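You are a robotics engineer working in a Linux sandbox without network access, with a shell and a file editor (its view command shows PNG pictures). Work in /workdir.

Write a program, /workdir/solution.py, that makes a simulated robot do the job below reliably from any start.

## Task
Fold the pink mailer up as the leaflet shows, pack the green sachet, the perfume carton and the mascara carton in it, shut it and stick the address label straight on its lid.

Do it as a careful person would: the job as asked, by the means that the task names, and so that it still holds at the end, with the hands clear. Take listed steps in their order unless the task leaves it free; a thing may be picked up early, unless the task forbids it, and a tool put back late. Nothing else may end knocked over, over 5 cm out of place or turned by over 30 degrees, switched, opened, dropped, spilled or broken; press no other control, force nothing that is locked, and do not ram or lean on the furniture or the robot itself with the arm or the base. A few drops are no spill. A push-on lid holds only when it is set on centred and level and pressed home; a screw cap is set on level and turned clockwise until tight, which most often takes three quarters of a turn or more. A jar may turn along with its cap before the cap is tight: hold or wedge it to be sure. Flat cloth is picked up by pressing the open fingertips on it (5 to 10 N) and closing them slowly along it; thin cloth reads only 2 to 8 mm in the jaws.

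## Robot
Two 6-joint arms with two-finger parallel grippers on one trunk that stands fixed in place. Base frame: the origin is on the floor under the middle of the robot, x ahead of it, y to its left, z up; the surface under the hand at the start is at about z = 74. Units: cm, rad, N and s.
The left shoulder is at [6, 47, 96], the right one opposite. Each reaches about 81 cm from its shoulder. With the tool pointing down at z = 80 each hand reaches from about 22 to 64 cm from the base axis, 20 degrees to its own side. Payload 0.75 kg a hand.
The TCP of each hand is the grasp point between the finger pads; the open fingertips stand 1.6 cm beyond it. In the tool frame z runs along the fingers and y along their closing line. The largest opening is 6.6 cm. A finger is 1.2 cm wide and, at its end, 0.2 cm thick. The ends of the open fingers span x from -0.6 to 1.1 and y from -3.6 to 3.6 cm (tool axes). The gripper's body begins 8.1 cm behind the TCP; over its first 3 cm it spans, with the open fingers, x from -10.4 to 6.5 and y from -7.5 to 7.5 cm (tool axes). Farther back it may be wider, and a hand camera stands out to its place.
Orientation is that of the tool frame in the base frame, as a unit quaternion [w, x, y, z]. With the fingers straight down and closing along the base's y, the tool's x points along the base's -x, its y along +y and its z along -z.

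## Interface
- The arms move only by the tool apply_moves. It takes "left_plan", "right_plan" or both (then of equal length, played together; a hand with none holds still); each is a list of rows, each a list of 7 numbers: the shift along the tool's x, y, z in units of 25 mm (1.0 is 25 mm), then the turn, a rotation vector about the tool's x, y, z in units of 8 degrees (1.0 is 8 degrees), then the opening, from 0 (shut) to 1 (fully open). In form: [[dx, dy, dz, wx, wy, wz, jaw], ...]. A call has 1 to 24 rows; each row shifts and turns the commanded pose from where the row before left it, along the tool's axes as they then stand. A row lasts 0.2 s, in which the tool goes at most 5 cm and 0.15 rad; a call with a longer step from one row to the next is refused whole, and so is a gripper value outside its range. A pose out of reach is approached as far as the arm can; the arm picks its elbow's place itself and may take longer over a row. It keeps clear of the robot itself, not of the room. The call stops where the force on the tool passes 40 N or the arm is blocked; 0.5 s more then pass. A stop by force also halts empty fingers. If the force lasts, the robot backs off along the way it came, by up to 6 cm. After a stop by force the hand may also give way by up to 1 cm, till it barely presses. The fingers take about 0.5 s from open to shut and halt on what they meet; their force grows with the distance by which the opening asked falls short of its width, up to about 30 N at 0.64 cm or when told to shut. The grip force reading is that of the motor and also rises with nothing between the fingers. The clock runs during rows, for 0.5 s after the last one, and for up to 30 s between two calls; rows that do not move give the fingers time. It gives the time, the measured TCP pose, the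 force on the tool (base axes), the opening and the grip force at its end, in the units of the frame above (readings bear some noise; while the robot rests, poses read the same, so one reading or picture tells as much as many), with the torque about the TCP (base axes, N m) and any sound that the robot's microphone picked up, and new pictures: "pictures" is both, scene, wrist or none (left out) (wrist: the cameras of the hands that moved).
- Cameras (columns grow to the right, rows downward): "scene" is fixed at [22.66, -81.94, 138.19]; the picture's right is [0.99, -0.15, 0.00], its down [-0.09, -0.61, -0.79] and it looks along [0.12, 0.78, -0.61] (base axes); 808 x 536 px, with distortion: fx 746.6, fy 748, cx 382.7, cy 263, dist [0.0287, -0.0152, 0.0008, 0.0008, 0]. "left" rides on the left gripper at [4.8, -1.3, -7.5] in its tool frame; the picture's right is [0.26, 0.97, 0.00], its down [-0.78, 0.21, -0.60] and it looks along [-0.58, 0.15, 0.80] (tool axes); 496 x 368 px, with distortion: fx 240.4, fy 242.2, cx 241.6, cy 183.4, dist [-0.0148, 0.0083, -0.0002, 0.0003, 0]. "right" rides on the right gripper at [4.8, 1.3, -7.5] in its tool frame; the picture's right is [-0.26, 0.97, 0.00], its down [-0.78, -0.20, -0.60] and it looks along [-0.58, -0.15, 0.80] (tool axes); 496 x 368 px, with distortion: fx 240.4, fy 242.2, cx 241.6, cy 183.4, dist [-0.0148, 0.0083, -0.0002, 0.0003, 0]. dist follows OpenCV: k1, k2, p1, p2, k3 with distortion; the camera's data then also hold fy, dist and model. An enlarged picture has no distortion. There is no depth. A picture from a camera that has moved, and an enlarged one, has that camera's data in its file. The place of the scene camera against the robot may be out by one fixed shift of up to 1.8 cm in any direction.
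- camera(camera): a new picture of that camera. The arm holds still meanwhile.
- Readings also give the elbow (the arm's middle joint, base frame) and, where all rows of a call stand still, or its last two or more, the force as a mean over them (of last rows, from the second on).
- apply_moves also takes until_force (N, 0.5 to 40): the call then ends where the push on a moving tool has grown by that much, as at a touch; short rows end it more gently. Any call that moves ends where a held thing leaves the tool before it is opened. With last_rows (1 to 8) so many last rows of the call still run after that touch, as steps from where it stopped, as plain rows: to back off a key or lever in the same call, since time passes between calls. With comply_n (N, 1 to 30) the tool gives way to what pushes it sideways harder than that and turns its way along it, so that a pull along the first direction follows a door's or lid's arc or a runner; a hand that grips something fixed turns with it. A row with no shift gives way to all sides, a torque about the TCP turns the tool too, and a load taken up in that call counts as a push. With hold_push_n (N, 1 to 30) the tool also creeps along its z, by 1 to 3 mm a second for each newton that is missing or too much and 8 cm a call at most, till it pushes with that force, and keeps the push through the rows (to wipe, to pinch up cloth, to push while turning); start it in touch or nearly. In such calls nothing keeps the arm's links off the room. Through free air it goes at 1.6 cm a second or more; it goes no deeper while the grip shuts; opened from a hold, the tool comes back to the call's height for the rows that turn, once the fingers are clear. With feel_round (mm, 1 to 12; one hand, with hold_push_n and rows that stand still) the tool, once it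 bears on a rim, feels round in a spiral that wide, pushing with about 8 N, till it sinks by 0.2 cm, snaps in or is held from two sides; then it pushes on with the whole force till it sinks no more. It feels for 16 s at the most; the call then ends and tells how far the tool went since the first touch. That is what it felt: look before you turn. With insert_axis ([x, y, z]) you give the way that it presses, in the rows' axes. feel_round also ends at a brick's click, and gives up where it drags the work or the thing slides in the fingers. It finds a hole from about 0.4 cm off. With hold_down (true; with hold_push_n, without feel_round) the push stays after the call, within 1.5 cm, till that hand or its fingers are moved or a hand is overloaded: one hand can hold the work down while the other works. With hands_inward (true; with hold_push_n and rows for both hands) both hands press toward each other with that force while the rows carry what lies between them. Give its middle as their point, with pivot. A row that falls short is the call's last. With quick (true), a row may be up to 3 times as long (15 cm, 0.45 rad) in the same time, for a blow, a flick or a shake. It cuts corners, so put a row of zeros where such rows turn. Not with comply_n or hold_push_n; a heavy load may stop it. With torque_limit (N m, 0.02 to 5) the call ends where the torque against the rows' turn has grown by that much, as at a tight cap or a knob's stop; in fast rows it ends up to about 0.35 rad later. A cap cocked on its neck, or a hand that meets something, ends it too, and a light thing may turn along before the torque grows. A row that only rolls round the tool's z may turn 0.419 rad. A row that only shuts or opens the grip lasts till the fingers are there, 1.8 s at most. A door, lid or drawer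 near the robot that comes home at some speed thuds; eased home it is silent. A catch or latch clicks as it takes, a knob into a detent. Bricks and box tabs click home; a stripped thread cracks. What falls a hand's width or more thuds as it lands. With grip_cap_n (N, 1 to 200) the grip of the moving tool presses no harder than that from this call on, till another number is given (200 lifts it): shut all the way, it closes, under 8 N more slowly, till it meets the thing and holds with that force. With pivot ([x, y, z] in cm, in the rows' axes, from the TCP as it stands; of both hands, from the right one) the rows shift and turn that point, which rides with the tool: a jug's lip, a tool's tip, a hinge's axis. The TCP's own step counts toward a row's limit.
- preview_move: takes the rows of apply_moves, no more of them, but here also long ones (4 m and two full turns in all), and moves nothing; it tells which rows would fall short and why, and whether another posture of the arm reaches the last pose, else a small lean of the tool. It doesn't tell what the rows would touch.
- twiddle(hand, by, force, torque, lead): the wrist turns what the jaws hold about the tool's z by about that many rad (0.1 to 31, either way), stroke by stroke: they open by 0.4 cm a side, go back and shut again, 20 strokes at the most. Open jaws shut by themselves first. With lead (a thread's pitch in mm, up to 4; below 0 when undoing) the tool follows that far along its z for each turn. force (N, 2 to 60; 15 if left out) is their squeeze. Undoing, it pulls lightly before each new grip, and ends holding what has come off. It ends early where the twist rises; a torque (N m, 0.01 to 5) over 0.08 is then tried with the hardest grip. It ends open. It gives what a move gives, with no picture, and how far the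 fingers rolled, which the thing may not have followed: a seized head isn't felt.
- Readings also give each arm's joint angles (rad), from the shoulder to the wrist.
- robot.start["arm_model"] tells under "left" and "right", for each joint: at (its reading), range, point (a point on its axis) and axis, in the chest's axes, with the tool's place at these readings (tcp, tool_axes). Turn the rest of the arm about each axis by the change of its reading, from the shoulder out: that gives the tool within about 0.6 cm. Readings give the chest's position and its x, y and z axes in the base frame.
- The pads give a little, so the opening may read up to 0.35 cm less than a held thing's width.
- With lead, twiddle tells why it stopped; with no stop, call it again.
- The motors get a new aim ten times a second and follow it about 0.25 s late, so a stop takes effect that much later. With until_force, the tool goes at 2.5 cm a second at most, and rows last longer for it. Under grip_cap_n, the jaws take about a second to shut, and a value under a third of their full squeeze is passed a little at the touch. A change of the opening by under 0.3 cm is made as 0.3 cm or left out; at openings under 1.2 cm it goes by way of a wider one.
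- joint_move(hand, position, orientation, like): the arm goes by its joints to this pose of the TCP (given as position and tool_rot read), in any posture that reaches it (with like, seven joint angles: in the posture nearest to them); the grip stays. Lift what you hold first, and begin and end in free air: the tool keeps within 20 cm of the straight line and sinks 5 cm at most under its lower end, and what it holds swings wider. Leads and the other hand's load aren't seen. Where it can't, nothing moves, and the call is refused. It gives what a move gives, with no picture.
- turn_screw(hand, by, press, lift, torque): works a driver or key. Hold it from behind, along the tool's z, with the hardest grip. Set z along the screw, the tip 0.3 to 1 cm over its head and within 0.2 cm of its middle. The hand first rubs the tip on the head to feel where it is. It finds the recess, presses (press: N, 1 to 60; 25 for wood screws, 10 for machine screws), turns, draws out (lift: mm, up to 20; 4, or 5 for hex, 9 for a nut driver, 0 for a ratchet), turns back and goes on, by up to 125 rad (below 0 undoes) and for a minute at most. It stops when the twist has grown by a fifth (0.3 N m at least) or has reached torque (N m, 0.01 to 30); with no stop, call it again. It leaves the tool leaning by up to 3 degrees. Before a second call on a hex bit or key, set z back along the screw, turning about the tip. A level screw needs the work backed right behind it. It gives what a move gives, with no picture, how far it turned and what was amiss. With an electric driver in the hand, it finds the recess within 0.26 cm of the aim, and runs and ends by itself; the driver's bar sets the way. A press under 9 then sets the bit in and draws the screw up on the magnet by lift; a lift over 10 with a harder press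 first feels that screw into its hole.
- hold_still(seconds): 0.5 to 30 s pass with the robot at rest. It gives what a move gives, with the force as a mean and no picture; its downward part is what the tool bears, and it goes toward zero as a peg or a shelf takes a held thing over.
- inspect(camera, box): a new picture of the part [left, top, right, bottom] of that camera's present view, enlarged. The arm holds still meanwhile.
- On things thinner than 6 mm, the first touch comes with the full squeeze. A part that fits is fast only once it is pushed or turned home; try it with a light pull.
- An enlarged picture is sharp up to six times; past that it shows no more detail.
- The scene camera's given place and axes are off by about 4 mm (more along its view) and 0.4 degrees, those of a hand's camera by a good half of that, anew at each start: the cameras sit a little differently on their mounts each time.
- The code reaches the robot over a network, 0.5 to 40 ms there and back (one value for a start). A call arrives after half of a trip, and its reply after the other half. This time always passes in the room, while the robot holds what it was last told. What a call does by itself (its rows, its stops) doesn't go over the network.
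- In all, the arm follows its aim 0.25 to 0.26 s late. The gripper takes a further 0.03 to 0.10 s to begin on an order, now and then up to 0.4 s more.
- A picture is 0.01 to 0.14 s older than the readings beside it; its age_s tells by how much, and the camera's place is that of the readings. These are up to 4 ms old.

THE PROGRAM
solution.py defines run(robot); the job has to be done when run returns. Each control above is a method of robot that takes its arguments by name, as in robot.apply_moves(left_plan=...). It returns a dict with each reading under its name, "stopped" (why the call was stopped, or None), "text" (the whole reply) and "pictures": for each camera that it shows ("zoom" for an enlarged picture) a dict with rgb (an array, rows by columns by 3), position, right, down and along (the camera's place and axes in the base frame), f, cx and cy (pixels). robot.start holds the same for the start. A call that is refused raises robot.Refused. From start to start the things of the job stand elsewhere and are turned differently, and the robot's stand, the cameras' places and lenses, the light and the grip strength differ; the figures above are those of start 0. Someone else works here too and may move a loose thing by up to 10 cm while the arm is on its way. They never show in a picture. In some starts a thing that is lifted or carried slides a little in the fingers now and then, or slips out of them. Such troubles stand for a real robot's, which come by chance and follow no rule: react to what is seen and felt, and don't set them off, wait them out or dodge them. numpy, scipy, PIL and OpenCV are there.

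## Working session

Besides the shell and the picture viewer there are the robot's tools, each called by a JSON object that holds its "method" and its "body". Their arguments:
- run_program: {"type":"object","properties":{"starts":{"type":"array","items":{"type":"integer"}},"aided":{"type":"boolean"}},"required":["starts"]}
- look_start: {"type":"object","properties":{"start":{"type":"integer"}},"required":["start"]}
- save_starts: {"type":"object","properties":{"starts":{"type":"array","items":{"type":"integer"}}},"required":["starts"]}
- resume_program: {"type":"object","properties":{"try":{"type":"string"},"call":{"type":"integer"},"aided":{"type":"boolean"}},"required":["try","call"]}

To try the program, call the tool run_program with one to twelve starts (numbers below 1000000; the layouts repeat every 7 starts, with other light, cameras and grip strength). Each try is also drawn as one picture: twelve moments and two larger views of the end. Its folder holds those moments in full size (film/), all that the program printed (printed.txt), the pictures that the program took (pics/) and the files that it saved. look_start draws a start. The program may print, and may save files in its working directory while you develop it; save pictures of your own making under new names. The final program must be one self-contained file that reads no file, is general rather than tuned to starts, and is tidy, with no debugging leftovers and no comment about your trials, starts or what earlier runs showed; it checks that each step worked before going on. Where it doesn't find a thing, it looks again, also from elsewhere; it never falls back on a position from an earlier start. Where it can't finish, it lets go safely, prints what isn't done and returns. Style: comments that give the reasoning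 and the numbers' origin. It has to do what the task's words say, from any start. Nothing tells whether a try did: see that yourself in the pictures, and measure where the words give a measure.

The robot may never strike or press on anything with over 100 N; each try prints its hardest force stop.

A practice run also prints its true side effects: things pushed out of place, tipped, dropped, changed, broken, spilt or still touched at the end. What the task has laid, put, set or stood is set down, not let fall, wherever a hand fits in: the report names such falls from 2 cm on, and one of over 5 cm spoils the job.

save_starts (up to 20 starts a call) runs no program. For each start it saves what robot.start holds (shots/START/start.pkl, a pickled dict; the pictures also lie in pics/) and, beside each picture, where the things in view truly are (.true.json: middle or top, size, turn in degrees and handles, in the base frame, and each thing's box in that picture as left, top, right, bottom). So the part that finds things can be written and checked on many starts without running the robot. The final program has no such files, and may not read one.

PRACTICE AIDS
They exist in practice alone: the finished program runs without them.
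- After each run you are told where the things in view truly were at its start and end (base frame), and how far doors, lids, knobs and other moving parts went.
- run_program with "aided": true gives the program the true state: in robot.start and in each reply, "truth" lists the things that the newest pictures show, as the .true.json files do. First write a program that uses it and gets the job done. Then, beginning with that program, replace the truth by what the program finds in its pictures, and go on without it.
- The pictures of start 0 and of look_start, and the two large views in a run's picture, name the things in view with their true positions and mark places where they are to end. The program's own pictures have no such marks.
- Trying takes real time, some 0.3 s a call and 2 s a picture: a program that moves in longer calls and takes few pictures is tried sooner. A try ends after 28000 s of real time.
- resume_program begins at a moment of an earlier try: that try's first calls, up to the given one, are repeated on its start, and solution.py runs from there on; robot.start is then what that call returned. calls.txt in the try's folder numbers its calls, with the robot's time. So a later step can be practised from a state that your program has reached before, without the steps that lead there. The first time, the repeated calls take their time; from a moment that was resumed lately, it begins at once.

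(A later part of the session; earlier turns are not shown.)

```bash
cd /workdir/dev; cat p1_motion.py p2_model.py
```

```text
import re
from collections import namedtuple
from contextlib import suppress
from functools import partial
from itertools import product

import numpy as np
import cv2
from scipy.spatial.transform import Rotation

HANDS = ("left", "right")
TIP = np.array([0.33, 0, 1.65])     # midway between the fingertips, in the tool frame
HALF_OPEN = 3.3     # half of the largest opening


def rotv(v):
    return cv2.Rodrigues(np.asarray(v, float))[0]


def logr(R):
    return Rotation.from_matrix(R).as_rotvec()


def rx(a):
    c, s = np.cos(a), np.sin(a)
    return np.array([[1, 0, 0], [0, c, -s], [0, s, c]])


def ry(a):
    c, s = np.cos(a), np.sin(a)
    return np.array([[c, 0, s], [0, 1, 0], [-s, 0, c]])


def rz(a):
    c, s = np.cos(a), np.sin(a)
    return np.array([[c, -s, 0], [s, c, 0], [0, 0, 1]])


rad, deg, norm = np.radians, np.degrees, np.linalg.norm
DOWN = np.diag([-1.0, 1.0, -1.0])


def vec(*a):
    return np.array(a, float)


def tool(azimuth, tilt, roll=0):
    """Fingers lean by tilt from straight down toward azimuth. With roll 0 the hand camera hangs
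    underneath and the jaws close sideways; with roll +-90 one finger is below the other."""
    return rz(-rad(azimuth)) @ ry(-rad(tilt)) @ DOWN @ rz(-rad(roll))


SHOULDER = {"left": vec(6, 47, 96), "right": vec(6, -47, 96)}
SIDE = {"left": 1, "right": -1}
UPPER, FORE, HAND = vec(5.96, 0, 30), 30.0, 19.97
LOWEST, HIGHEST = vec(-3.03, -1.79, 0.3, -3.03, -1.81, -3.03), vec(3.03, 1.2, 3.08, 3.03, 2.17, 3.03)
STIFFNESS = vec(80, 260, 185, 37, 75, 37)
LAG = vec(4, 11.5, 9.5, 3, 3, 5) * 1e-3
SAG = vec(0, 5.5, -1.5, 0, 0, 0) * 1e-3


def chain(hand, q):
    """TCP, tool axes, and each joint's point and axis, for angles counted the same way on both arms."""
    R = rz(q[0]); p = SHOULDER[hand]
    points, axes = [p, p], [R[:, 2], R[:, 1]]
    R = R @ ry(q[1]); p = p + R @ UPPER
    points.append(p); axes.append(R[:, 1])
    R = R @ ry(q[2]); p = p + FORE * R[:, 2]
    points += [p, p, p]; axes.append(R[:, 2])
    R = R @ rz(q[3]); axes.append(R[:, 1])
    R = R @ ry(q[4]); axes.append(R[:, 2])
    R = R @ rz(q[5])
    return p + HAND * R[:, 2], R, np.array(points), np.array(axes)


def joints(hand, p, R, near=None):
    """Elbow-up inverse of chain(). The arm stretches toward a wrist place that is out of its reach."""
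    w = p - HAND * R[:, 2] - SHOULDER[hand]
    upper, crank = norm(UPPER), np.arctan2(UPPER[0], UPPER[2])
    c = (w @ w - upper ** 2 - FORE ** 2) / (2 * upper * FORE)
    bend, yaw = np.arccos(np.clip(c, -0.97, 0.99)), np.arctan2(w[1], w[0])
    lift = np.arctan2(np.hypot(w[0], w[1]), w[2]) - np.arctan2(FORE * np.sin(bend), upper + FORE * np.cos(bend)) - crank
    M = (rz(yaw) @ ry(lift + bend + crank)).T @ R
    a, b, c = np.arctan2(M[1, 2], M[0, 2]), np.arccos(np.clip(M[2, 2], -1, 1)), np.arctan2(M[2, 1], -M[2, 0])
    q = vec(yaw, lift, bend + crank, a, b, c)
    if near is not None:
        other = q + vec(0, 0, 0, np.pi, -2 * b, np.pi)
        both = [near + (x - near + np.pi) % (2 * np.pi) - np.pi for x in (q, other)]
        q = min(both, key=lambda x: norm(x - near))
    return q


def read_joints(reply, hand):
    a, s = reply[hand + "_joint angles"], -SIDE[hand]
    return vec(s * a[0], a[1], a[3], s * a[4], a[5], s * a[6])


def read_pose(reply, hand):
    w, x, y, z = reply[hand + "_tool_rot"]
    return vec(*reply[hand + "_position"]), Rotation.from_quat([x, y, z, w]).as_matrix()


TABLE = 74.0
HALF = 0.15         # half of the card's thickness


def blank():
    """The die-cut as {name: (parent, hinge place, direction away from the hinge, outline)}.

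    Flat coordinates in cm: u runs toward the lid, v to the left, from the middle of the floor.
    Every outline starts and ends on its own hinge."""
    def both(half):
        return half + [(u, -v) for u, v in half[::-1]]

    def along(half):
        return half + [(-u, v) for u, v in half[::-1]]

    panels = {
        "floor": (None, 0, (0, 0), [(-5.66, 9.31), (5.66, 9.31), (5.66, -9.31), (-5.66, -9.31)]),
        "front": ("floor", 5.66, (-1, 0), both([(-5.66, 8.98), (-11.9, 8.98)])),
        "back": ("floor", 5.66, (1, 0), both([(5.66, 8.98), (11.97, 8.98)])),
        "lid": ("back", 11.97, (1, 0), both([(11.97, 8.18), (22.8, 8.18)])),
        "flap": ("lid", 22.8, (1, 0), both([(22.8, 7.7), (26.3, 7.7), (27.3, 7.43), (28.03, 6.7), (28.3, 5.7)])),
    }
    ear = [(5.9, 8.98), (5.9, 13.75), (6.35, 14.22), (10.05, 14.22), (11.45, 11.7), (11.65, 8.98)]
    wing = [(12.1, 8.18), (12.25, 8.9), (12.6, 9.8), (13.25, 10.8), (14.2, 11.8), (15.6, 12.85), (16.75, 13.55),
            (20.15, 13.55), (22.05, 8.18)]
    for hand, s in SIDE.items():
        for name, parent, hinge, outline in (
                ("outer", "floor", 9.31, along([(5.7, 9.31), (5.7, 15.64)])),
                ("top", hand + " outer", 15.64, along([(5.3, 15.64), (5.3, 16.33)])),
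                ("inner", hand + " top", 16.33, along([(5.3, 16.33), (5.0, 22.33)])),
                ("front ear", "front", 8.98, [(-u, v) for u, v in ear]),
                ("back ear", "back", 8.98, ear),
                ("wing", "lid", 8.18, wing)):
            panels[hand + " " + name] = (parent, hinge, (0, s), [(u, s * v) for u, v in outline])
    return panels


PANELS = blank()
NAMES = list(PANELS)
INDEX = {name: i for i, name in enumerate(NAMES)}
PARENT = [INDEX.get(PANELS[n][0]) for n in NAMES]
OUTLINE = [np.c_[PANELS[n][3], np.zeros(len(PANELS[n][3]))] for n in NAMES]
AWAY = np.array([(*PANELS[n][2], 0) for n in NAMES], float)
HINGE = AWAY * np.array([PANELS[n][1] for n in NAMES])[:, None]
UP = vec(0, 0, 1)
AXIS = np.cross(AWAY, UP)
CARRIES = np.eye(len(NAMES), dtype=bool)        # CARRIES[a, b]: turning hinge a moves panel b
for _i in range(1, len(NAMES)):
    CARRIES[:, _i] |= CARRIES[:, PARENT[_i]]


def inward_sides(outline):
    """Unit normals and offsets of an outline's sides: a point p is inside where normals @ p > offsets."""
    d = np.roll(outline, -1, 0) - outline
    n = np.cross(UP, d) / norm(d, axis=1)[:, None]
    n *= np.sign(n[0] @ (outline.mean(0) - outline[0]))
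    return n, (n * outline).sum(1)


SIDES = [inward_sides(o) for o in OUTLINE]
RIM_SPACING = 0.45


def rim_samples():
    """Points along all rims: panel, place, outward normal and the hinge they lie on (0 for a cut edge)."""
    rows = []
    for i, outline in enumerate(OUTLINE):
        for a, b, n in zip(outline, np.roll(outline, -1, 0), SIDES[i][0]):
            count = max(1, int(norm(b - a) / RIM_SPACING))
            for t in (np.arange(count) + 0.5) / count:
                p = a + (b - a) * t
                crease = [j for j in range(1, len(NAMES)) if (j == i or PARENT[j] == i)
                          and abs((p - HINGE[j]) @ AWAY[j]) < 1e-6
                          and abs(p - (OUTLINE[j][0] + OUTLINE[j][-1]) / 2).max() < norm(OUTLINE[j][0] - OUTLINE[j][-1]) / 2]
                notch = NAMES[i] == "front" and p[0] < -11 and abs(p[1]) < 1.3
                tab = NAMES[i].endswith("inner") and abs(p[1]) > 22.2 and 1.6 < abs(p[0]) < 4.3
                if not notch and not tab:
                    rows.append((i, p, -n, crease[0] if crease else 0))
    for s in (1, -1):
        for e in (1, -1):
            for u in (2.2, 2.7, 3.2, 3.7):      # the four slots in the floor
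                rows += [(0, vec(e * u, s * 8.4, 0), vec(0, s, 0), 0), (0, vec(e * u, s * 8.95, 0), vec(0, -s, 0), 0)]
            rows += [(0, vec(e * 1.8, s * 8.67, 0), vec(e, 0, 0), 0), (0, vec(e * 4.15, s * 8.67, 0), vec(-e, 0, 0), 0)]
    for a in (-0.9, -0.3, 0.3, 0.9):            # the thumb notch in the front wall
        d = vec(np.cos(a), np.sin(a), 0)
        rows.append((INDEX["front"], vec(-11.9, 0, 0) + 1.1 * d, -d, 0))
    return [np.array(column) for column in zip(*rows)]


RIM_PANEL, RIM_POINT, RIM_OUT, RIM_CREASE = rim_samples()


def placed(state):
    """Each panel's rotation and shift from flat coordinates into the base frame.

    state holds the floor's x, y, yaw, lift, two tilts, and then the sixteen fold angles (rad)."""
    R, t = np.empty((len(NAMES), 3, 3)), np.empty((len(NAMES), 3))
    R[0] = rotv((state[4], state[5], 0)) @ rz(state[2])
    t[0] = state[0], state[1], TABLE + HALF + state[3]
    for i in range(1, len(NAMES)):
        p = PARENT[i]
        R[i] = R[p] @ rotv(AXIS[i] * state[5 + i])
        t[i] = t[p] + (R[p] - R[i]) @ HINGE[i]
    return R, t


def panel_index(hand, name):
    return INDEX[name if name in INDEX else hand + " " + name]


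def locate(folds, panel, u, v, behind=0.0):
    """Where a point of the blank's left half gets to, and its panel's axes, in the mailer's frame.

    folds gives degrees by panel name. The point lies behind the card's middle plane by that much,
    toward the face that lay on the table."""
    i, p, R = panel_index("left", panel), vec(u, v, -behind), np.eye(3)
    while i:
        turn = rotv(AXIS[i] * rad(folds[NAMES[i].replace("left ", "")]))
        i, p, R = PARENT[i], HINGE[i] + turn @ (p - HINGE[i]), turn @ R
    return p + HALF * UP, R


def hidden(R, t, eye, points, own):
    """Which points another panel hides from the eye."""
    blocked = np.zeros(len(points), bool)
    for i, (n, offset) in enumerate(SIDES):
        e, p = (eye - t[i]) @ R[i], (points - t[i]) @ R[i]
        side = np.sign(e[2])
        behind = np.nonzero((p[:, 2] * side < HALF - 0.04) & (own != i))[0]
        p = p[behind]
        hit = p + (e - p) * ((side * HALF - p[:, 2]) / (e[2] - p[:, 2] + 1e-9))[:, None]
        blocked[behind[(hit @ n.T > offset + 0.01).all(1)]] = True
    return blocked
```

```bash
cd /workdir/dev; cat p3_view.py p4_belief.py p4b_things.py
```

```text
PINK = 0.19         # log(R B / G^2) is about 0.36 on the card and 0 or less on table, block and goods


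def pinkness(rgb):
    log = np.log(rgb + 0.04)
    return log[..., 0] - 2 * log[..., 1] + log[..., 2]


def table_colour(picture):
    """The pale table fills the brighter part of a first picture; it gives the camera's gain and cast."""
    rgb = cv2.blur(picture["rgb"].astype(np.float32), (5, 5))[::4, ::4].reshape(-1, 3)
    rgb = rgb[pinkness(rgb / 200) < PINK - 0.07]
    return np.median(rgb[rgb[:, 2] >= np.percentile(rgb[:, 2], 75)], axis=0)


class View:
    """One picture with its camera, and the colour maps that the fitting reads."""

    def __init__(self, picture, white, hand=None, q=None):
        self.hand, self.q, self.spread = hand, q, SHOT_SPREAD * (1 if hand else 0.2)
        self.rgb = picture["rgb"]
        self.eye = np.array(picture["position"], float)
        self.axes = Rotation.from_matrix(np.array([picture[k] for k in ("right", "down", "along")]).T).as_matrix()
        self.given = self.eye, self.axes
        self.focal = vec(picture["f"], picture.get("fy", picture["f"]))
        self.centre = vec(picture["cx"], picture["cy"])
        self.dist = np.array(picture.get("dist", np.zeros(5)), float)
        self.tone = cv2.GaussianBlur(self.rgb.astype(np.float32), (0, 0), 0.7) / white     # 1 on the lit table
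        self.colour = np.dstack([pinkness(self.tone), np.log(self.tone + 0.04).mean(2)])
        self.pink = cv2.GaussianBlur(self.colour[..., 0], (0, 0), 0.8) > PINK
        # The robot is black. Opening keeps the card's own dark cut edges, which are thin, out of its mask.
        bright = self.tone.max(2)
        dark = (bright < 0.31) | ((bright < 0.48) & ~self.pink)
        self.robot = cv2.morphologyEx(dark.astype(np.uint8), cv2.MORPH_OPEN, np.ones((7, 7), np.uint8))
        self.pink &= self.robot == 0
        # Pink speaks for the card and pale grey against it. Dark or coloured things may just stand in front of it.
        bare = np.clip((bright - 0.45) / 0.2, 0, 1) * (self.tone.min(2) > 0.72 * bright)
        self.evidence = (np.where(self.pink, 1, -bare) * (self.robot == 0)).astype(np.float32)
        self.maps = np.dstack([self.colour, self.pink, self.robot]).astype(np.float32)

    def project(self, points):
        """Pixels and depths of base-frame points."""
        c = (points - self.eye) @ self.axes
        x = c[..., :2] / np.maximum(c[..., 2:], 0.2)
        r2 = np.minimum((x * x).sum(-1, keepdims=True), 2.0)
        k1, k2, p1, p2 = self.dist[:4]
        x = x * (1 + k1 * r2 + k2 * r2 * r2 + 2 * np.clip(x, -2, 2) @ vec(p2, p1)[:, None]) + vec(p2, p1) * r2
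        return x * self.focal + self.centre, c[..., 2]

    def rays(self, pixels):
        K = np.array([[self.focal[0], 0, self.centre[0]], [0, self.focal[1], self.centre[1]], [0, 0, 1]])
        x = cv2.undistortPoints(np.asarray(pixels, float).reshape(-1, 1, 2), K, self.dist).reshape(-1, 2)
        return np.c_[x, np.ones(len(x))] @ self.axes.T

    def on_level(self, pixels, z):
        d = self.rays(pixels)
        return self.eye + d * ((z - self.eye[2]) / d[:, 2])[:, None]

    def sample(self, pixels, maps=None):
        p = pixels.astype(np.float32)
        return cv2.remap(self.maps if maps is None else maps, p[..., 0], p[..., 1], cv2.INTER_LINEAR, borderMode=cv2.BORDER_REPLICATE)

    def inside(self, pixels, margin=3):
        h, w = self.rgb.shape[:2]
        return (pixels > margin).all(-1) & (pixels < vec(w - 1 - margin, h - 1 - margin)).all(-1)


def rims_seen(view, state, R, t, panels=None):
    """The rim points of the faces turned to the camera: number, place, pixel, picture normal, and how
    many pixels a centimetre's shift along each base axis moves them along that normal."""
    bent = np.abs(np.r_[9, state[6:]]) > 0.45       # a crease that is nearly flat shows no edge
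    keep = bent[RIM_CREASE]
    k = np.nonzero(keep if panels is None else keep & panels[RIM_PANEL])[0]
    i = RIM_PANEL[k]
    normal = R[i, :, 2]
    P = np.einsum("nij,nj->ni", R[i], RIM_POINT[k]) + t[i]
    facing = ((view.eye - P) * normal).sum(1)
    P += normal * (np.sign(facing) * HALF)[:, None]
    pixel, depth = view.project(P)
    ok = (depth > 2) & view.inside(pixel) & (np.abs(facing) > 0.1 * norm(view.eye - P, axis=1))
    ok[ok] = ~hidden(R, t, view.eye, P[ok], i[ok])
    k, i, normal, P, pixel, depth = (x[ok] for x in (k, i, normal, P, pixel, depth))
    out = np.einsum("nij,nj->ni", R[i], RIM_OUT[k])
    plane = np.cross(np.cross(normal, out), P - view.eye)
    plane *= np.sign((plane * out).sum(1))[:, None]
    n = (plane @ view.axes)[:, :2]
    size = norm(n, axis=1)[:, None]
    return k, P, pixel, n / size, plane / size * (view.focal[0] / depth)[:, None]


def find_edges(view, pixel, n, reach):
    """For each rim point the offset along n of the likeliest edge with pink on its inner side (nan: none)."""
    span = int(min(reach.max(), 40)) + 6
    steps = np.arange(-span, span + 1.0)
    line = pixel[:, None] + steps[:, None] * n[:, None]
    across = n[:, None, ::-1] * vec(1, -1)
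    seen = sum(view.sample(line + a * across) for a in (-1.5, 0, 1.5)) / 3
    change = seen[:, 2:, :2] - seen[:, :-2, :2]
    strength = np.hypot(np.minimum(change[..., 0], 0) * 1.3, change[..., 1])
    a, b, c = strength[:, 1:-3], strength[:, 2:-2], strength[:, 3:-1]
    steps = steps[3:-3]
    good = (b > a) & (b >= c) & (b > 0.045) & (seen[:, :-6, 2] > 0.6) & (seen[:, 6:, 3] < 0.3)
    good &= (np.abs(steps) < reach[:, None]) & view.inside(line[:, 3:-3])
    merit = np.where(good, np.minimum(b, 0.15) * np.exp(-1.5 * (steps / reach[:, None]) ** 2), 0)
    rows, best = np.arange(len(pixel)), merit.argmax(1)
    a, b, c = a[rows, best], b[rows, best], c[rows, best]
    offset = steps[best] + 0.5 * (a - c) / np.minimum(a - 2 * b + c, -1e-6)
    return np.where(merit[rows, best] > 0, offset, np.nan), seen[:, span, 3] > 0.3


class Probe:
    """Scores a state of the mailer against one view, in square centimetres of card explained."""

    def __init__(self, view, centre):
        stride = 4 if view.hand is None else 8      # rays about 0.6 cm apart where they meet the card
        pixels = np.argwhere(view.evidence[::stride, ::stride] != 0)[:, ::-1] * stride
        rays = view.rays(pixels)
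        near = norm(np.cross(rays, centre - view.eye), axis=1) < 38 * norm(rays, axis=1)
        self.view, self.rays = view, rays[near].T.astype(np.float32)
        self.votes = view.evidence[pixels[near, 1], pixels[near, 0]] / 3

    def area(self, R, t):
        """The evidence inside the model's silhouette: each panel covers a cone of rays."""
        covered = np.zeros(len(self.votes), bool)
        for outline, axes, shift in zip(OUTLINE, R, t):
            corners = outline @ axes.T + shift - self.view.eye
            walls = np.cross(corners, np.roll(corners, -1, 0))
            covered |= (walls * np.sign(walls[0] @ corners.mean(0))).astype(np.float32).dot(self.rays).min(0) > 0
        return self.votes @ covered

    def rims(self, state, R, t, panels):
        """The length of rim that lies on an edge, less the share that would by chance."""
        _, P, pixel, n, _ = rims_seen(self.view, state, R, t, panels)
        if len(P) == 0:
            return 0
        reach = np.clip(0.25 * self.view.focal[0] / norm(P - self.view.eye, axis=1), 2.5, 7)
        offset, behind_robot = find_edges(self.view, pixel, n, reach)
        return RIM_SPACING * (np.nan_to_num(1 - 0.5 * (offset / reach) ** 2) - 0.4)[~behind_robot].sum()


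# What is estimated: the mailer's state, the scene camera's offset, and for each arm six joint
# offsets, its mount on the stand and its camera's mount on the gripper.
BOX, SCENE = slice(0, 22), slice(22, 28)
ARM = {"left": slice(28, 46), "right": slice(46, 64)}
SIZE = 64
ARM_SPREAD = np.r_[rad([1.0, 0.4, 0.4, 3, 3, 3]), 0.7, 0.4, 0.3, rad([0.35, 0.35, 0.1]), [0.2] * 3, rad([0.15] * 3)]
SCENE_SPREAD = np.r_[[1.2] * 3, rad([0.4] * 3)]
SHOT_SPREAD = np.r_[[0.1] * 3, rad([0.25] * 3)]    # noise of the readings that place one picture
# Outline of the left hand's open fingertips as its camera sees them (the right hand's is its mirror image).
FINGER_OUTLINE = np.array([[[1.38, 4.27, -0.97], [0.83, 3.22, 1.65], [-0.19, 3.22, 1.65], [-0.78, 3.24, -0.97]],
                           [[-1.06, -3.58, -0.97], [-0.2, -3.35, 1.65], [0.86, -3.36, 1.65], [1.38, -4.47, -0.97]]])


def true_chain(hand, q, x):
    """chain() with the arm's estimated errors."""
    e = x[ARM[hand]]
    p, R, points, axes = chain(hand, q + e[:6])
    B, S = rotv(e[9:12]), SHOULDER[hand]
    return S + e[6:9] + B @ (p - S), B @ R, S + e[6:9] + (points - S) @ B.T, axes @ B.T


def aim(view, x, jitter=np.zeros(6)):
    """Put the view's camera where the estimate x has it; gives how its shift and turn depend on x."""
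    J = np.zeros((6, SIZE))
    if view.hand is None:
        eye, axes = view.given[0] + x[SCENE][:3], rotv(x[SCENE][3:]) @ view.given[1]
        J[:, SCENE] = np.eye(6)
    else:
        p0, R0 = chain(view.hand, view.q)[:2]
        p, R, points, spin = true_chain(view.hand, view.q, x)
        mount = x[ARM[view.hand]][12:]
        eye = p + R @ ((view.given[0] - p0) @ R0 + mount[:3])
        axes = R @ rotv(mount[3:]) @ R0.T @ view.given[1]
        I, O = np.eye(3), np.zeros((3, 3))
        J[:, ARM[view.hand]] = np.block([[np.cross(spin, eye - points).T, I, np.cross(I, eye - points[0]).T, R, O],
                                         [spin.T, O, I, O, R]])
    view.eye, view.axes = eye + jitter[:3], rotv(jitter[3:]) @ axes
    return J


def solve_robustly(J, r, sigma, tolerance, info, pull):
    """A least-squares step that heeds the prior (info, pull) and discounts residuals beyond the tolerance."""
    step = np.zeros(len(pull))
    for _ in range(4):
        w = 1 / (sigma ** 2 * (1 + ((r - J @ step) / tolerance) ** 2) ** 2)
        H = J.T @ (J * w[:, None]) + info
        step = np.linalg.solve(H, J.T @ (w * r) + info @ pull)
    return step, H


def climb(merit, start, strides):
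    """Hill-climb on x, y and yaw, the first three numbers; a stride of 1 cm goes with 3 degrees."""
    best = merit(start)
    for stride in strides:
        moves = np.r_[np.eye(3, len(start)), -np.eye(3, len(start))] * stride
        moves[:, 2] *= rad(3)
        for _ in range(8):
            merits = [merit(start + move) for move in moves]
            if max(merits) <= best:
                break
            best, start = max(merits), start + moves[np.argmax(merits)]
    return best, start


def slide(probes, state, strides):
    """The state moved over the table to where its silhouettes fit best."""
    def merit(candidate):
        R, t = placed(candidate)
        return sum(probe.area(R, t) for probe in probes) - 0.5 * norm((candidate - state)[:3] * (1, 1, 19))

    return climb(merit, state, strides)[1]


def best_match(views, maps, level, shapes):
    """Score (cm^2) and x, y, yaw of the best fit of flat (outline, weight) shapes to maps seen on a level plane."""
    cell, half = 0.5, 64
    xs, ys = np.arange(-10, 90, cell), np.arange(-65, 65, cell)
    grid = np.dstack([*np.meshgrid(xs, ys), np.full((len(ys), len(xs)), TABLE + level)])
    evidence = np.zeros(grid.shape[:2], np.float32)
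    for view, image in zip(views, maps):
        pixel, depth = view.project(grid)
        evidence += view.sample(pixel, image) * (view.inside(pixel) & (depth > 2))
    best = (-np.inf,)
    for yaw in rad(np.arange(-180, 180, 4)):
        pattern = np.zeros((2 * half + 1, 2 * half + 1), np.float32)
        for outline, weight in shapes:
            cv2.fillPoly(pattern, [np.round(((outline @ rz(yaw).T)[:, :2] / cell + half) * 16).astype(np.int32)], weight, shift=4)
        _, score, _, (i, j) = cv2.minMaxLoc(cv2.filter2D(evidence, -1, pattern, borderType=cv2.BORDER_CONSTANT))
        best = max(best, (score, xs[i], ys[j], yaw))
    return best[0] * cell ** 2, vec(*best[1:])


def sweep(probes, state, panel, angles, expected):
    """The state with one fold at the best of these angles; where nothing shows, that is the expected one."""
    def merit(candidate):
        R, t = placed(candidate)
        seen = sum(probe.area(R, t) + probe.rims(candidate, R, t, CARRIES[panel]) for probe in probes)
        return seen - 3 * np.log1p((deg(candidate[5 + panel] - expected) / 15) ** 2)

    return max((np.r_[state[:5 + panel], angle, state[6 + panel:]] for angle in angles), key=merit)


class Belief:
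    """Mean and covariance of all that is estimated, updated from the card's edges in the pictures."""

    def __init__(self):
        self.x = np.zeros(SIZE)
        self.slack = np.r_[5, 5, 0.3, 0.01, 1e-4, 1e-4, [2e-3] * 16]      # how far the state may drift between looks
        self.cov = np.diag(np.r_[self.slack, SCENE_SPREAD, ARM_SPREAD, ARM_SPREAD] ** 2)
        self.worked = {}        # the folds that were worked on since they were last seen, with their angles then

    def expect(self, panel, angle):
        """A fold has been worked on: it should be at this angle, but may have stayed where it was."""
        self.worked.setdefault(panel, self.x[5 + panel])
        self.x[5 + panel], self.slack[5 + panel] = angle, rad(3)

    def settle(self, panel, angle):
        """A fold is locked at this angle by its neighbours."""
        self.worked.pop(panel, None)
        self.x[5 + panel], self.slack[5 + panel] = angle, rad(0.7)

    def track(self, views):
        """Search for the mailer's place and for the folds that were worked on, then fit everything."""
        back = INDEX["back"]
        if self.slack[5 + back] > rad(1):       # while it is loose, any touch swings the tall lid by centimetres
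            self.expect(back, self.x[5 + back])
        spread = self.slack.copy()
        spread[[5 + panel for panel in self.worked]] = rad(15)
        self.cov[BOX], self.cov[:, BOX] = 0, 0
        self.cov[BOX, BOX] = np.diag(spread ** 2)
        for view in views:
            aim(view, self.x)
        probes = [Probe(view, vec(*self.x[:2], TABLE)) for view in views]
        guess = self.x.copy()
        guess[BOX] = slide(probes, guess[BOX], (3, 1.5, 0.7, 0.35))
        for lap in range(min(len(self.worked), 2)):
            for panel, before in sorted(self.worked.items()):
                ends = (before, self.x[5 + panel]) if lap == 0 else (guess[5 + panel],)
                angles = np.arange(max(min(ends) - rad(24), -rad(16)), min(max(ends) + rad(25), np.pi), rad(4))
                guess[BOX] = sweep(probes, guess[BOX], panel, angles, self.x[5 + panel])
            guess[BOX] = slide(probes, guess[BOX], (0.7, 0.35))
        self.x, self.cov = self.fit(views, guess)
        doubt = np.sqrt(np.diag(self.cov))
        self.worked = {panel: before for panel, before in self.worked.items() if doubt[5 + panel] > rad(5)}

    def unseen(self):
        """Whether a fold that was worked on has not shown yet. A side wall's narrow top seldom does, nor need it."""
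        return any(not NAMES[panel].endswith(("top", "inner")) for panel in self.worked)

    def sight_fingers(self, view):
        """The open fingertips show how the camera sits on the gripper."""
        a, b = FINGER_OUTLINE[:, :-1].reshape(-1, 1, 3), FINGER_OUTLINE[:, 1:].reshape(-1, 1, 3)
        mirror = vec(1, SIDE[view.hand], 1)
        points = (a + (b - a) * np.linspace(0.2, 0.8, 6)[:, None]).reshape(-1, 3) * mirror
        along = np.repeat((b - a)[:, 0], 6, 0) * mirror
        grey = cv2.GaussianBlur(view.rgb.astype(np.float32).mean(2), (0, 0), 1.0)
        info, x = np.linalg.inv(self.cov), self.x.copy()
        mount = slice(ARM[view.hand].stop - 6, ARM[view.hand].stop)
        for reach in (16, 10, 5, 3):
            aim(view, x)
            p, R = true_chain(view.hand, view.q, x)[:2]
            P = p + points @ R.T
            pixel, depth = view.project(P)
            plane = np.cross(P - view.eye, along @ R.T) * SIDE[view.hand]
            n = (plane @ view.axes)[:, :2]
            size = norm(n, axis=1)[:, None]
            g = plane / size * (view.focal[0] / depth)[:, None]
            steps = np.arange(-reach, reach + 0.1, 0.25)
            seen = view.sample(pixel[:, None] + steps[:, None] * (n / size)[:, None], grey)
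            rise = seen[:, 8:] - seen[:, :-8]
            ok = rise.max(1) > 12
            J = np.zeros((ok.sum(), SIZE))
            J[:, mount] = -np.c_[g @ R, np.cross(P - view.eye, g) @ R][ok]
            step, H = solve_robustly(J, steps[4:-4][rise.argmax(1)][ok], 2.0, reach, info, self.x - x)
            x += step
        self.x, self.cov = x, np.linalg.inv(H)

    def fit(self, views, guess=None, jitters=None, reaches=(0.8, 0.6, 0.4, 0.3, 0.2, 0.2)):
        """Gauss-Newton on the rims from the guess on; reaches (cm) is how far each round looks for an edge."""
        total = SIZE + 6 * len(views)
        info = np.diag(np.r_[np.zeros(SIZE), np.concatenate([v.spread for v in views]) ** -2.0])
        info[:SIZE, :SIZE] = np.linalg.inv(self.cov)
        prior = np.r_[self.x, np.zeros(total - SIZE)]
        x = prior.copy()
        if guess is not None:
            x[:SIZE] = guess
        if jitters is not None:
            x[SIZE:] = np.ravel(jitters)
        for reach in reaches:
            R, t = placed(x[BOX])
            spin, pivot = np.einsum("nij,nj->ni", R, AXIS)[1:], (np.einsum("nij,nj->ni", R, HINGE) + t)[1:]
            rows = []
            for number, view in enumerate(views):
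                own = slice(SIZE + 6 * number, SIZE + 6 * number + 6)
                camera = aim(view, x[:SIZE], x[own])
                k, P, pixel, n, g = rims_seen(view, x[BOX], R, t)
                if len(k) == 0:
                    continue
                scale = view.focal[0] / norm(P - view.eye, axis=1)
                span = np.clip(reach * scale, 2.5, 30)
                offset = find_edges(view, pixel, n, span)[0]
                ok = ~np.isnan(offset)
                k, P, g, scale, span, offset = (a[ok] for a in (k, P, g, scale, span, offset))
                J = np.zeros((len(k), total))
                J[:, own] = -np.c_[g, np.cross(P - view.eye, g)]
                J[:, :SIZE] = J[:, own] @ camera
                turn = np.cross(P - t[0], g)
                J[:, :6] = np.c_[g[:, :2], turn[:, 2], g[:, 2], turn[:, :2]]
                J[:, 6:22] = (np.cross(P, g) @ spin.T - g @ np.cross(spin, pivot).T) * CARRIES[1:, RIM_PANEL[k]].T
                # Neighbouring points share their errors, so each counts as several times less sure than it is.
                rows.append((J, offset, np.hypot(1.2, 0.08 * scale) * np.where(RIM_CREASE[k] > 0, 2, 1), 0.6 * span))
            if not rows:
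                return self.x, self.cov
            step, H = solve_robustly(*(np.concatenate(column) for column in zip(*rows)), info, prior - x)
            x += step
        return x[:SIZE], np.linalg.inv(H)[:SIZE, :SIZE]

    def swivel(self, view, limit):
        """The turn of a camera that best lays the model's outline on the pink region."""
        aim(view, self.x)
        P, _, n = rims_seen(view, self.x[BOX], *placed(self.x[BOX]))[1:4]
        evidence = cv2.GaussianBlur(view.evidence, (0, 0), 3)
        start, best = view.axes, (0, np.zeros(3))
        if len(P) > 10:
            for turn in rad(list(product(np.arange(-limit, limit + 1), np.arange(-limit, limit + 1), (-6, -3, 0, 3, 6)))):
                view.axes = start @ rotv(turn)
                pixel = view.project(P)[0]
                inner, outer = view.sample(np.array([pixel - 4 * n, pixel + 4 * n]), evidence)
                best = max(best, ((inner - outer)[view.inside(pixel)].sum(), start @ turn), key=lambda b: b[0])
        return np.r_[0, 0, 0, best[1]]


BLOCK_TOP, FEEDER_TOP, LID_TOP = 2.4, 7.5, 6.5      # heights above the table
LABEL_LENGTH, LABEL_WIDTH, LABEL_OVERHANG = 8.5, 6.0, 2.8

# tint tells a good's colour from log(R / G) and log(B / G), which are (0.11, -0.16) on the wooden block.
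# shapes lists how it may be met: (width between the jaws, length, height) and the level that it rises from.
Good = namedtuple("Good", "name tint shapes")
SACHET = Good("green sachet", lambda a, b: (a + 0.35 * b < -0.04) & (a < 0.03) & (b < -0.08) & (b > -0.45),
              [((0.5, 6, 6), BLOCK_TOP), ((6, 8, 0.6), BLOCK_TOP), ((6, 8, 0.6), 0)])
PERFUME = Good("perfume carton", lambda a, b: (b < -0.36) & (a > -0.02) & (a < 0.45),
               [((2.8, 7.5, 1.7), BLOCK_TOP), ((2.8, 7.5, 1.7), 0)])
MASCARA = Good("mascara carton", lambda a, b: (b - a > 0.3) & (a < -0.08),
               [((2, 9, 1.7), BLOCK_TOP), ((2, 9, 1.7), 0)])
Sight = namedtuple("Sight", "top yaw size")        # middle of the upper face, direction of the width, shape


def good_evidence(view, good):
    """1 on the good's colour and -1 on wood and card. Grey counts little: it may be glare on the good itself."""
    log = np.log(cv2.GaussianBlur(view.tone, (0, 0), 0.7) + 0.04)
    a, b = log[..., 0] - log[..., 1], log[..., 2] - log[..., 1]
    ground = (np.hypot(a - 0.11, b + 0.16) < 0.08) | view.pink
    return np.where(good.tint(a, b), 1, np.where(ground, -1, -0.3)) * (view.tone.max(2) > 0.38)


def within_outline(view, image, corners):
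    """The sum of an image over the silhouette of a convex body, and the number of pixels in that."""
    pixel, depth = view.project(corners)
    low, high = (np.clip(end, 0, image.shape[::-1]).astype(int) for end in (pixel.min(0), pixel.max(0) + 2))
    if depth.min() < 1 or (high <= low).any():
        return 0.0, 0
    mask = np.zeros((high - low)[::-1], np.uint8)
    cv2.fillConvexPoly(mask, cv2.convexHull(np.round((pixel - low) * 16).astype(np.int32)), 1, shift=4)
    return (image[low[1]:high[1], low[0]:high[0]] * mask).sum(), mask.sum()


def locate_good(views, good, shapes=None):
    """Where a good lies, or None. The first view proposes places, and all views judge the silhouettes."""
    maps = [good_evidence(view, good) for view in views]
    _, _, stats, middles = cv2.connectedComponentsWithStats((maps[0] > 0).astype(np.uint8))
    blobs = [i for i in np.argsort(-stats[:, cv2.CC_STAT_AREA]) if i and stats[i, cv2.CC_STAT_AREA] > 40][:3]
    best, sight = 0, None
    for blob, (size, level) in product(blobs, shapes or good.shapes):
        box = np.array(list(product((-0.5, 0.5), (-0.5, 0.5), (0, 1)))) * size

        def sums(pose):
            corners = box @ rz(pose[2]).T + (*pose[:2], TABLE + level)
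            return np.array([within_outline(view, image, corners) for view, image in zip(views, maps)])

        def merit(pose):
            return sums(pose)[:, 0].sum()

        x, y, _ = views[0].on_level(middles[blob], TABLE + level + 0.7 * size[2])[0]
        if not (19 < x < 66 and -60 < y < 25):      # the part of the table that the right hand reaches
            continue
        turns = [climb(merit, vec(x, y, yaw), (0.8,)) for yaw in rad(np.arange(-80, 90, 20))]
        score, pose = climb(merit, max(turns, key=lambda turn: turn[0])[1], (2, 1, 0.5, 0.25, 0.1))
        agreement, area = sums(pose)[0]
        if score > best and agreement > 0.2 * area > 0:
            yaw = (pose[2] + np.pi / 2) % np.pi - np.pi / 2
            best, sight = score, Sight(vec(*pose[:2], TABLE + level + size[2]), yaw, size)
    return sight


def rectangle(near, far, half_width):
    return np.array([(near, -half_width, 0), (far, -half_width, 0), (far, half_width, 0), (near, half_width, 0)], float)


def fit_label(views, maps, level, border, start=None):
    """Share of a perfect match, and x, y, yaw of the label, from maps that are 1 on it and -1 on what it lies on.

    border is a rectangle of that ground round the label's middle."""
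    label = rectangle(-LABEL_LENGTH / 2, LABEL_LENGTH / 2, LABEL_WIDTH / 2)
    if start is None:
        start = best_match(views, maps, level, [(border, -1), (label, 0.5)])[1]
    grid = np.array(list(product(np.arange(-7.1, 7.2, 0.2), np.arange(-5.1, 5.2, 0.2), [0])))
    on_label, on_border = (((grid >= shape.min(0)) & (grid <= shape.max(0))).all(1) for shape in (label, border))
    on_border &= ~on_label
    weight = np.where(on_label, 1.0, -1.0)[on_label | on_border]
    grid = grid[on_label | on_border]

    def seen(pose):
        points = grid @ rz(pose[2]).T + (*pose[:2], TABLE + level)
        pixels = [view.project(points)[0][None] for view in views]
        return weight * np.mean([(view.sample(p, image) * view.inside(p))[0] for view, image, p in zip(views, maps, pixels)], axis=0)

    pose = climb(lambda pose: seen(pose).sum(), start, (1, 0.5, 0.25, 0.1))[1]
    return min(seen(pose)[weight > 0].mean(), seen(pose)[weight < 0].mean()), pose


def locate_label(view, fingers):
    """The label is a pale patch with the dark feeder on three sides; yaw points away from its free end."""
    bright = cv2.morphologyEx(view.tone.mean(2), cv2.MORPH_CLOSE, np.ones((5, 5), np.uint8))      # wipes out the print
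    image = (np.clip((bright - 0.6) / 0.15, -1, 1) * ~fingers).astype(np.float32)
    border = rectangle(LABEL_OVERHANG + 0.4 - LABEL_LENGTH / 2, LABEL_LENGTH / 2 + 2, LABEL_WIDTH / 2 + 1.6)
    share, pose = fit_label([view], [image], FEEDER_TOP, border)
    return pose if share > 0.55 else None
```

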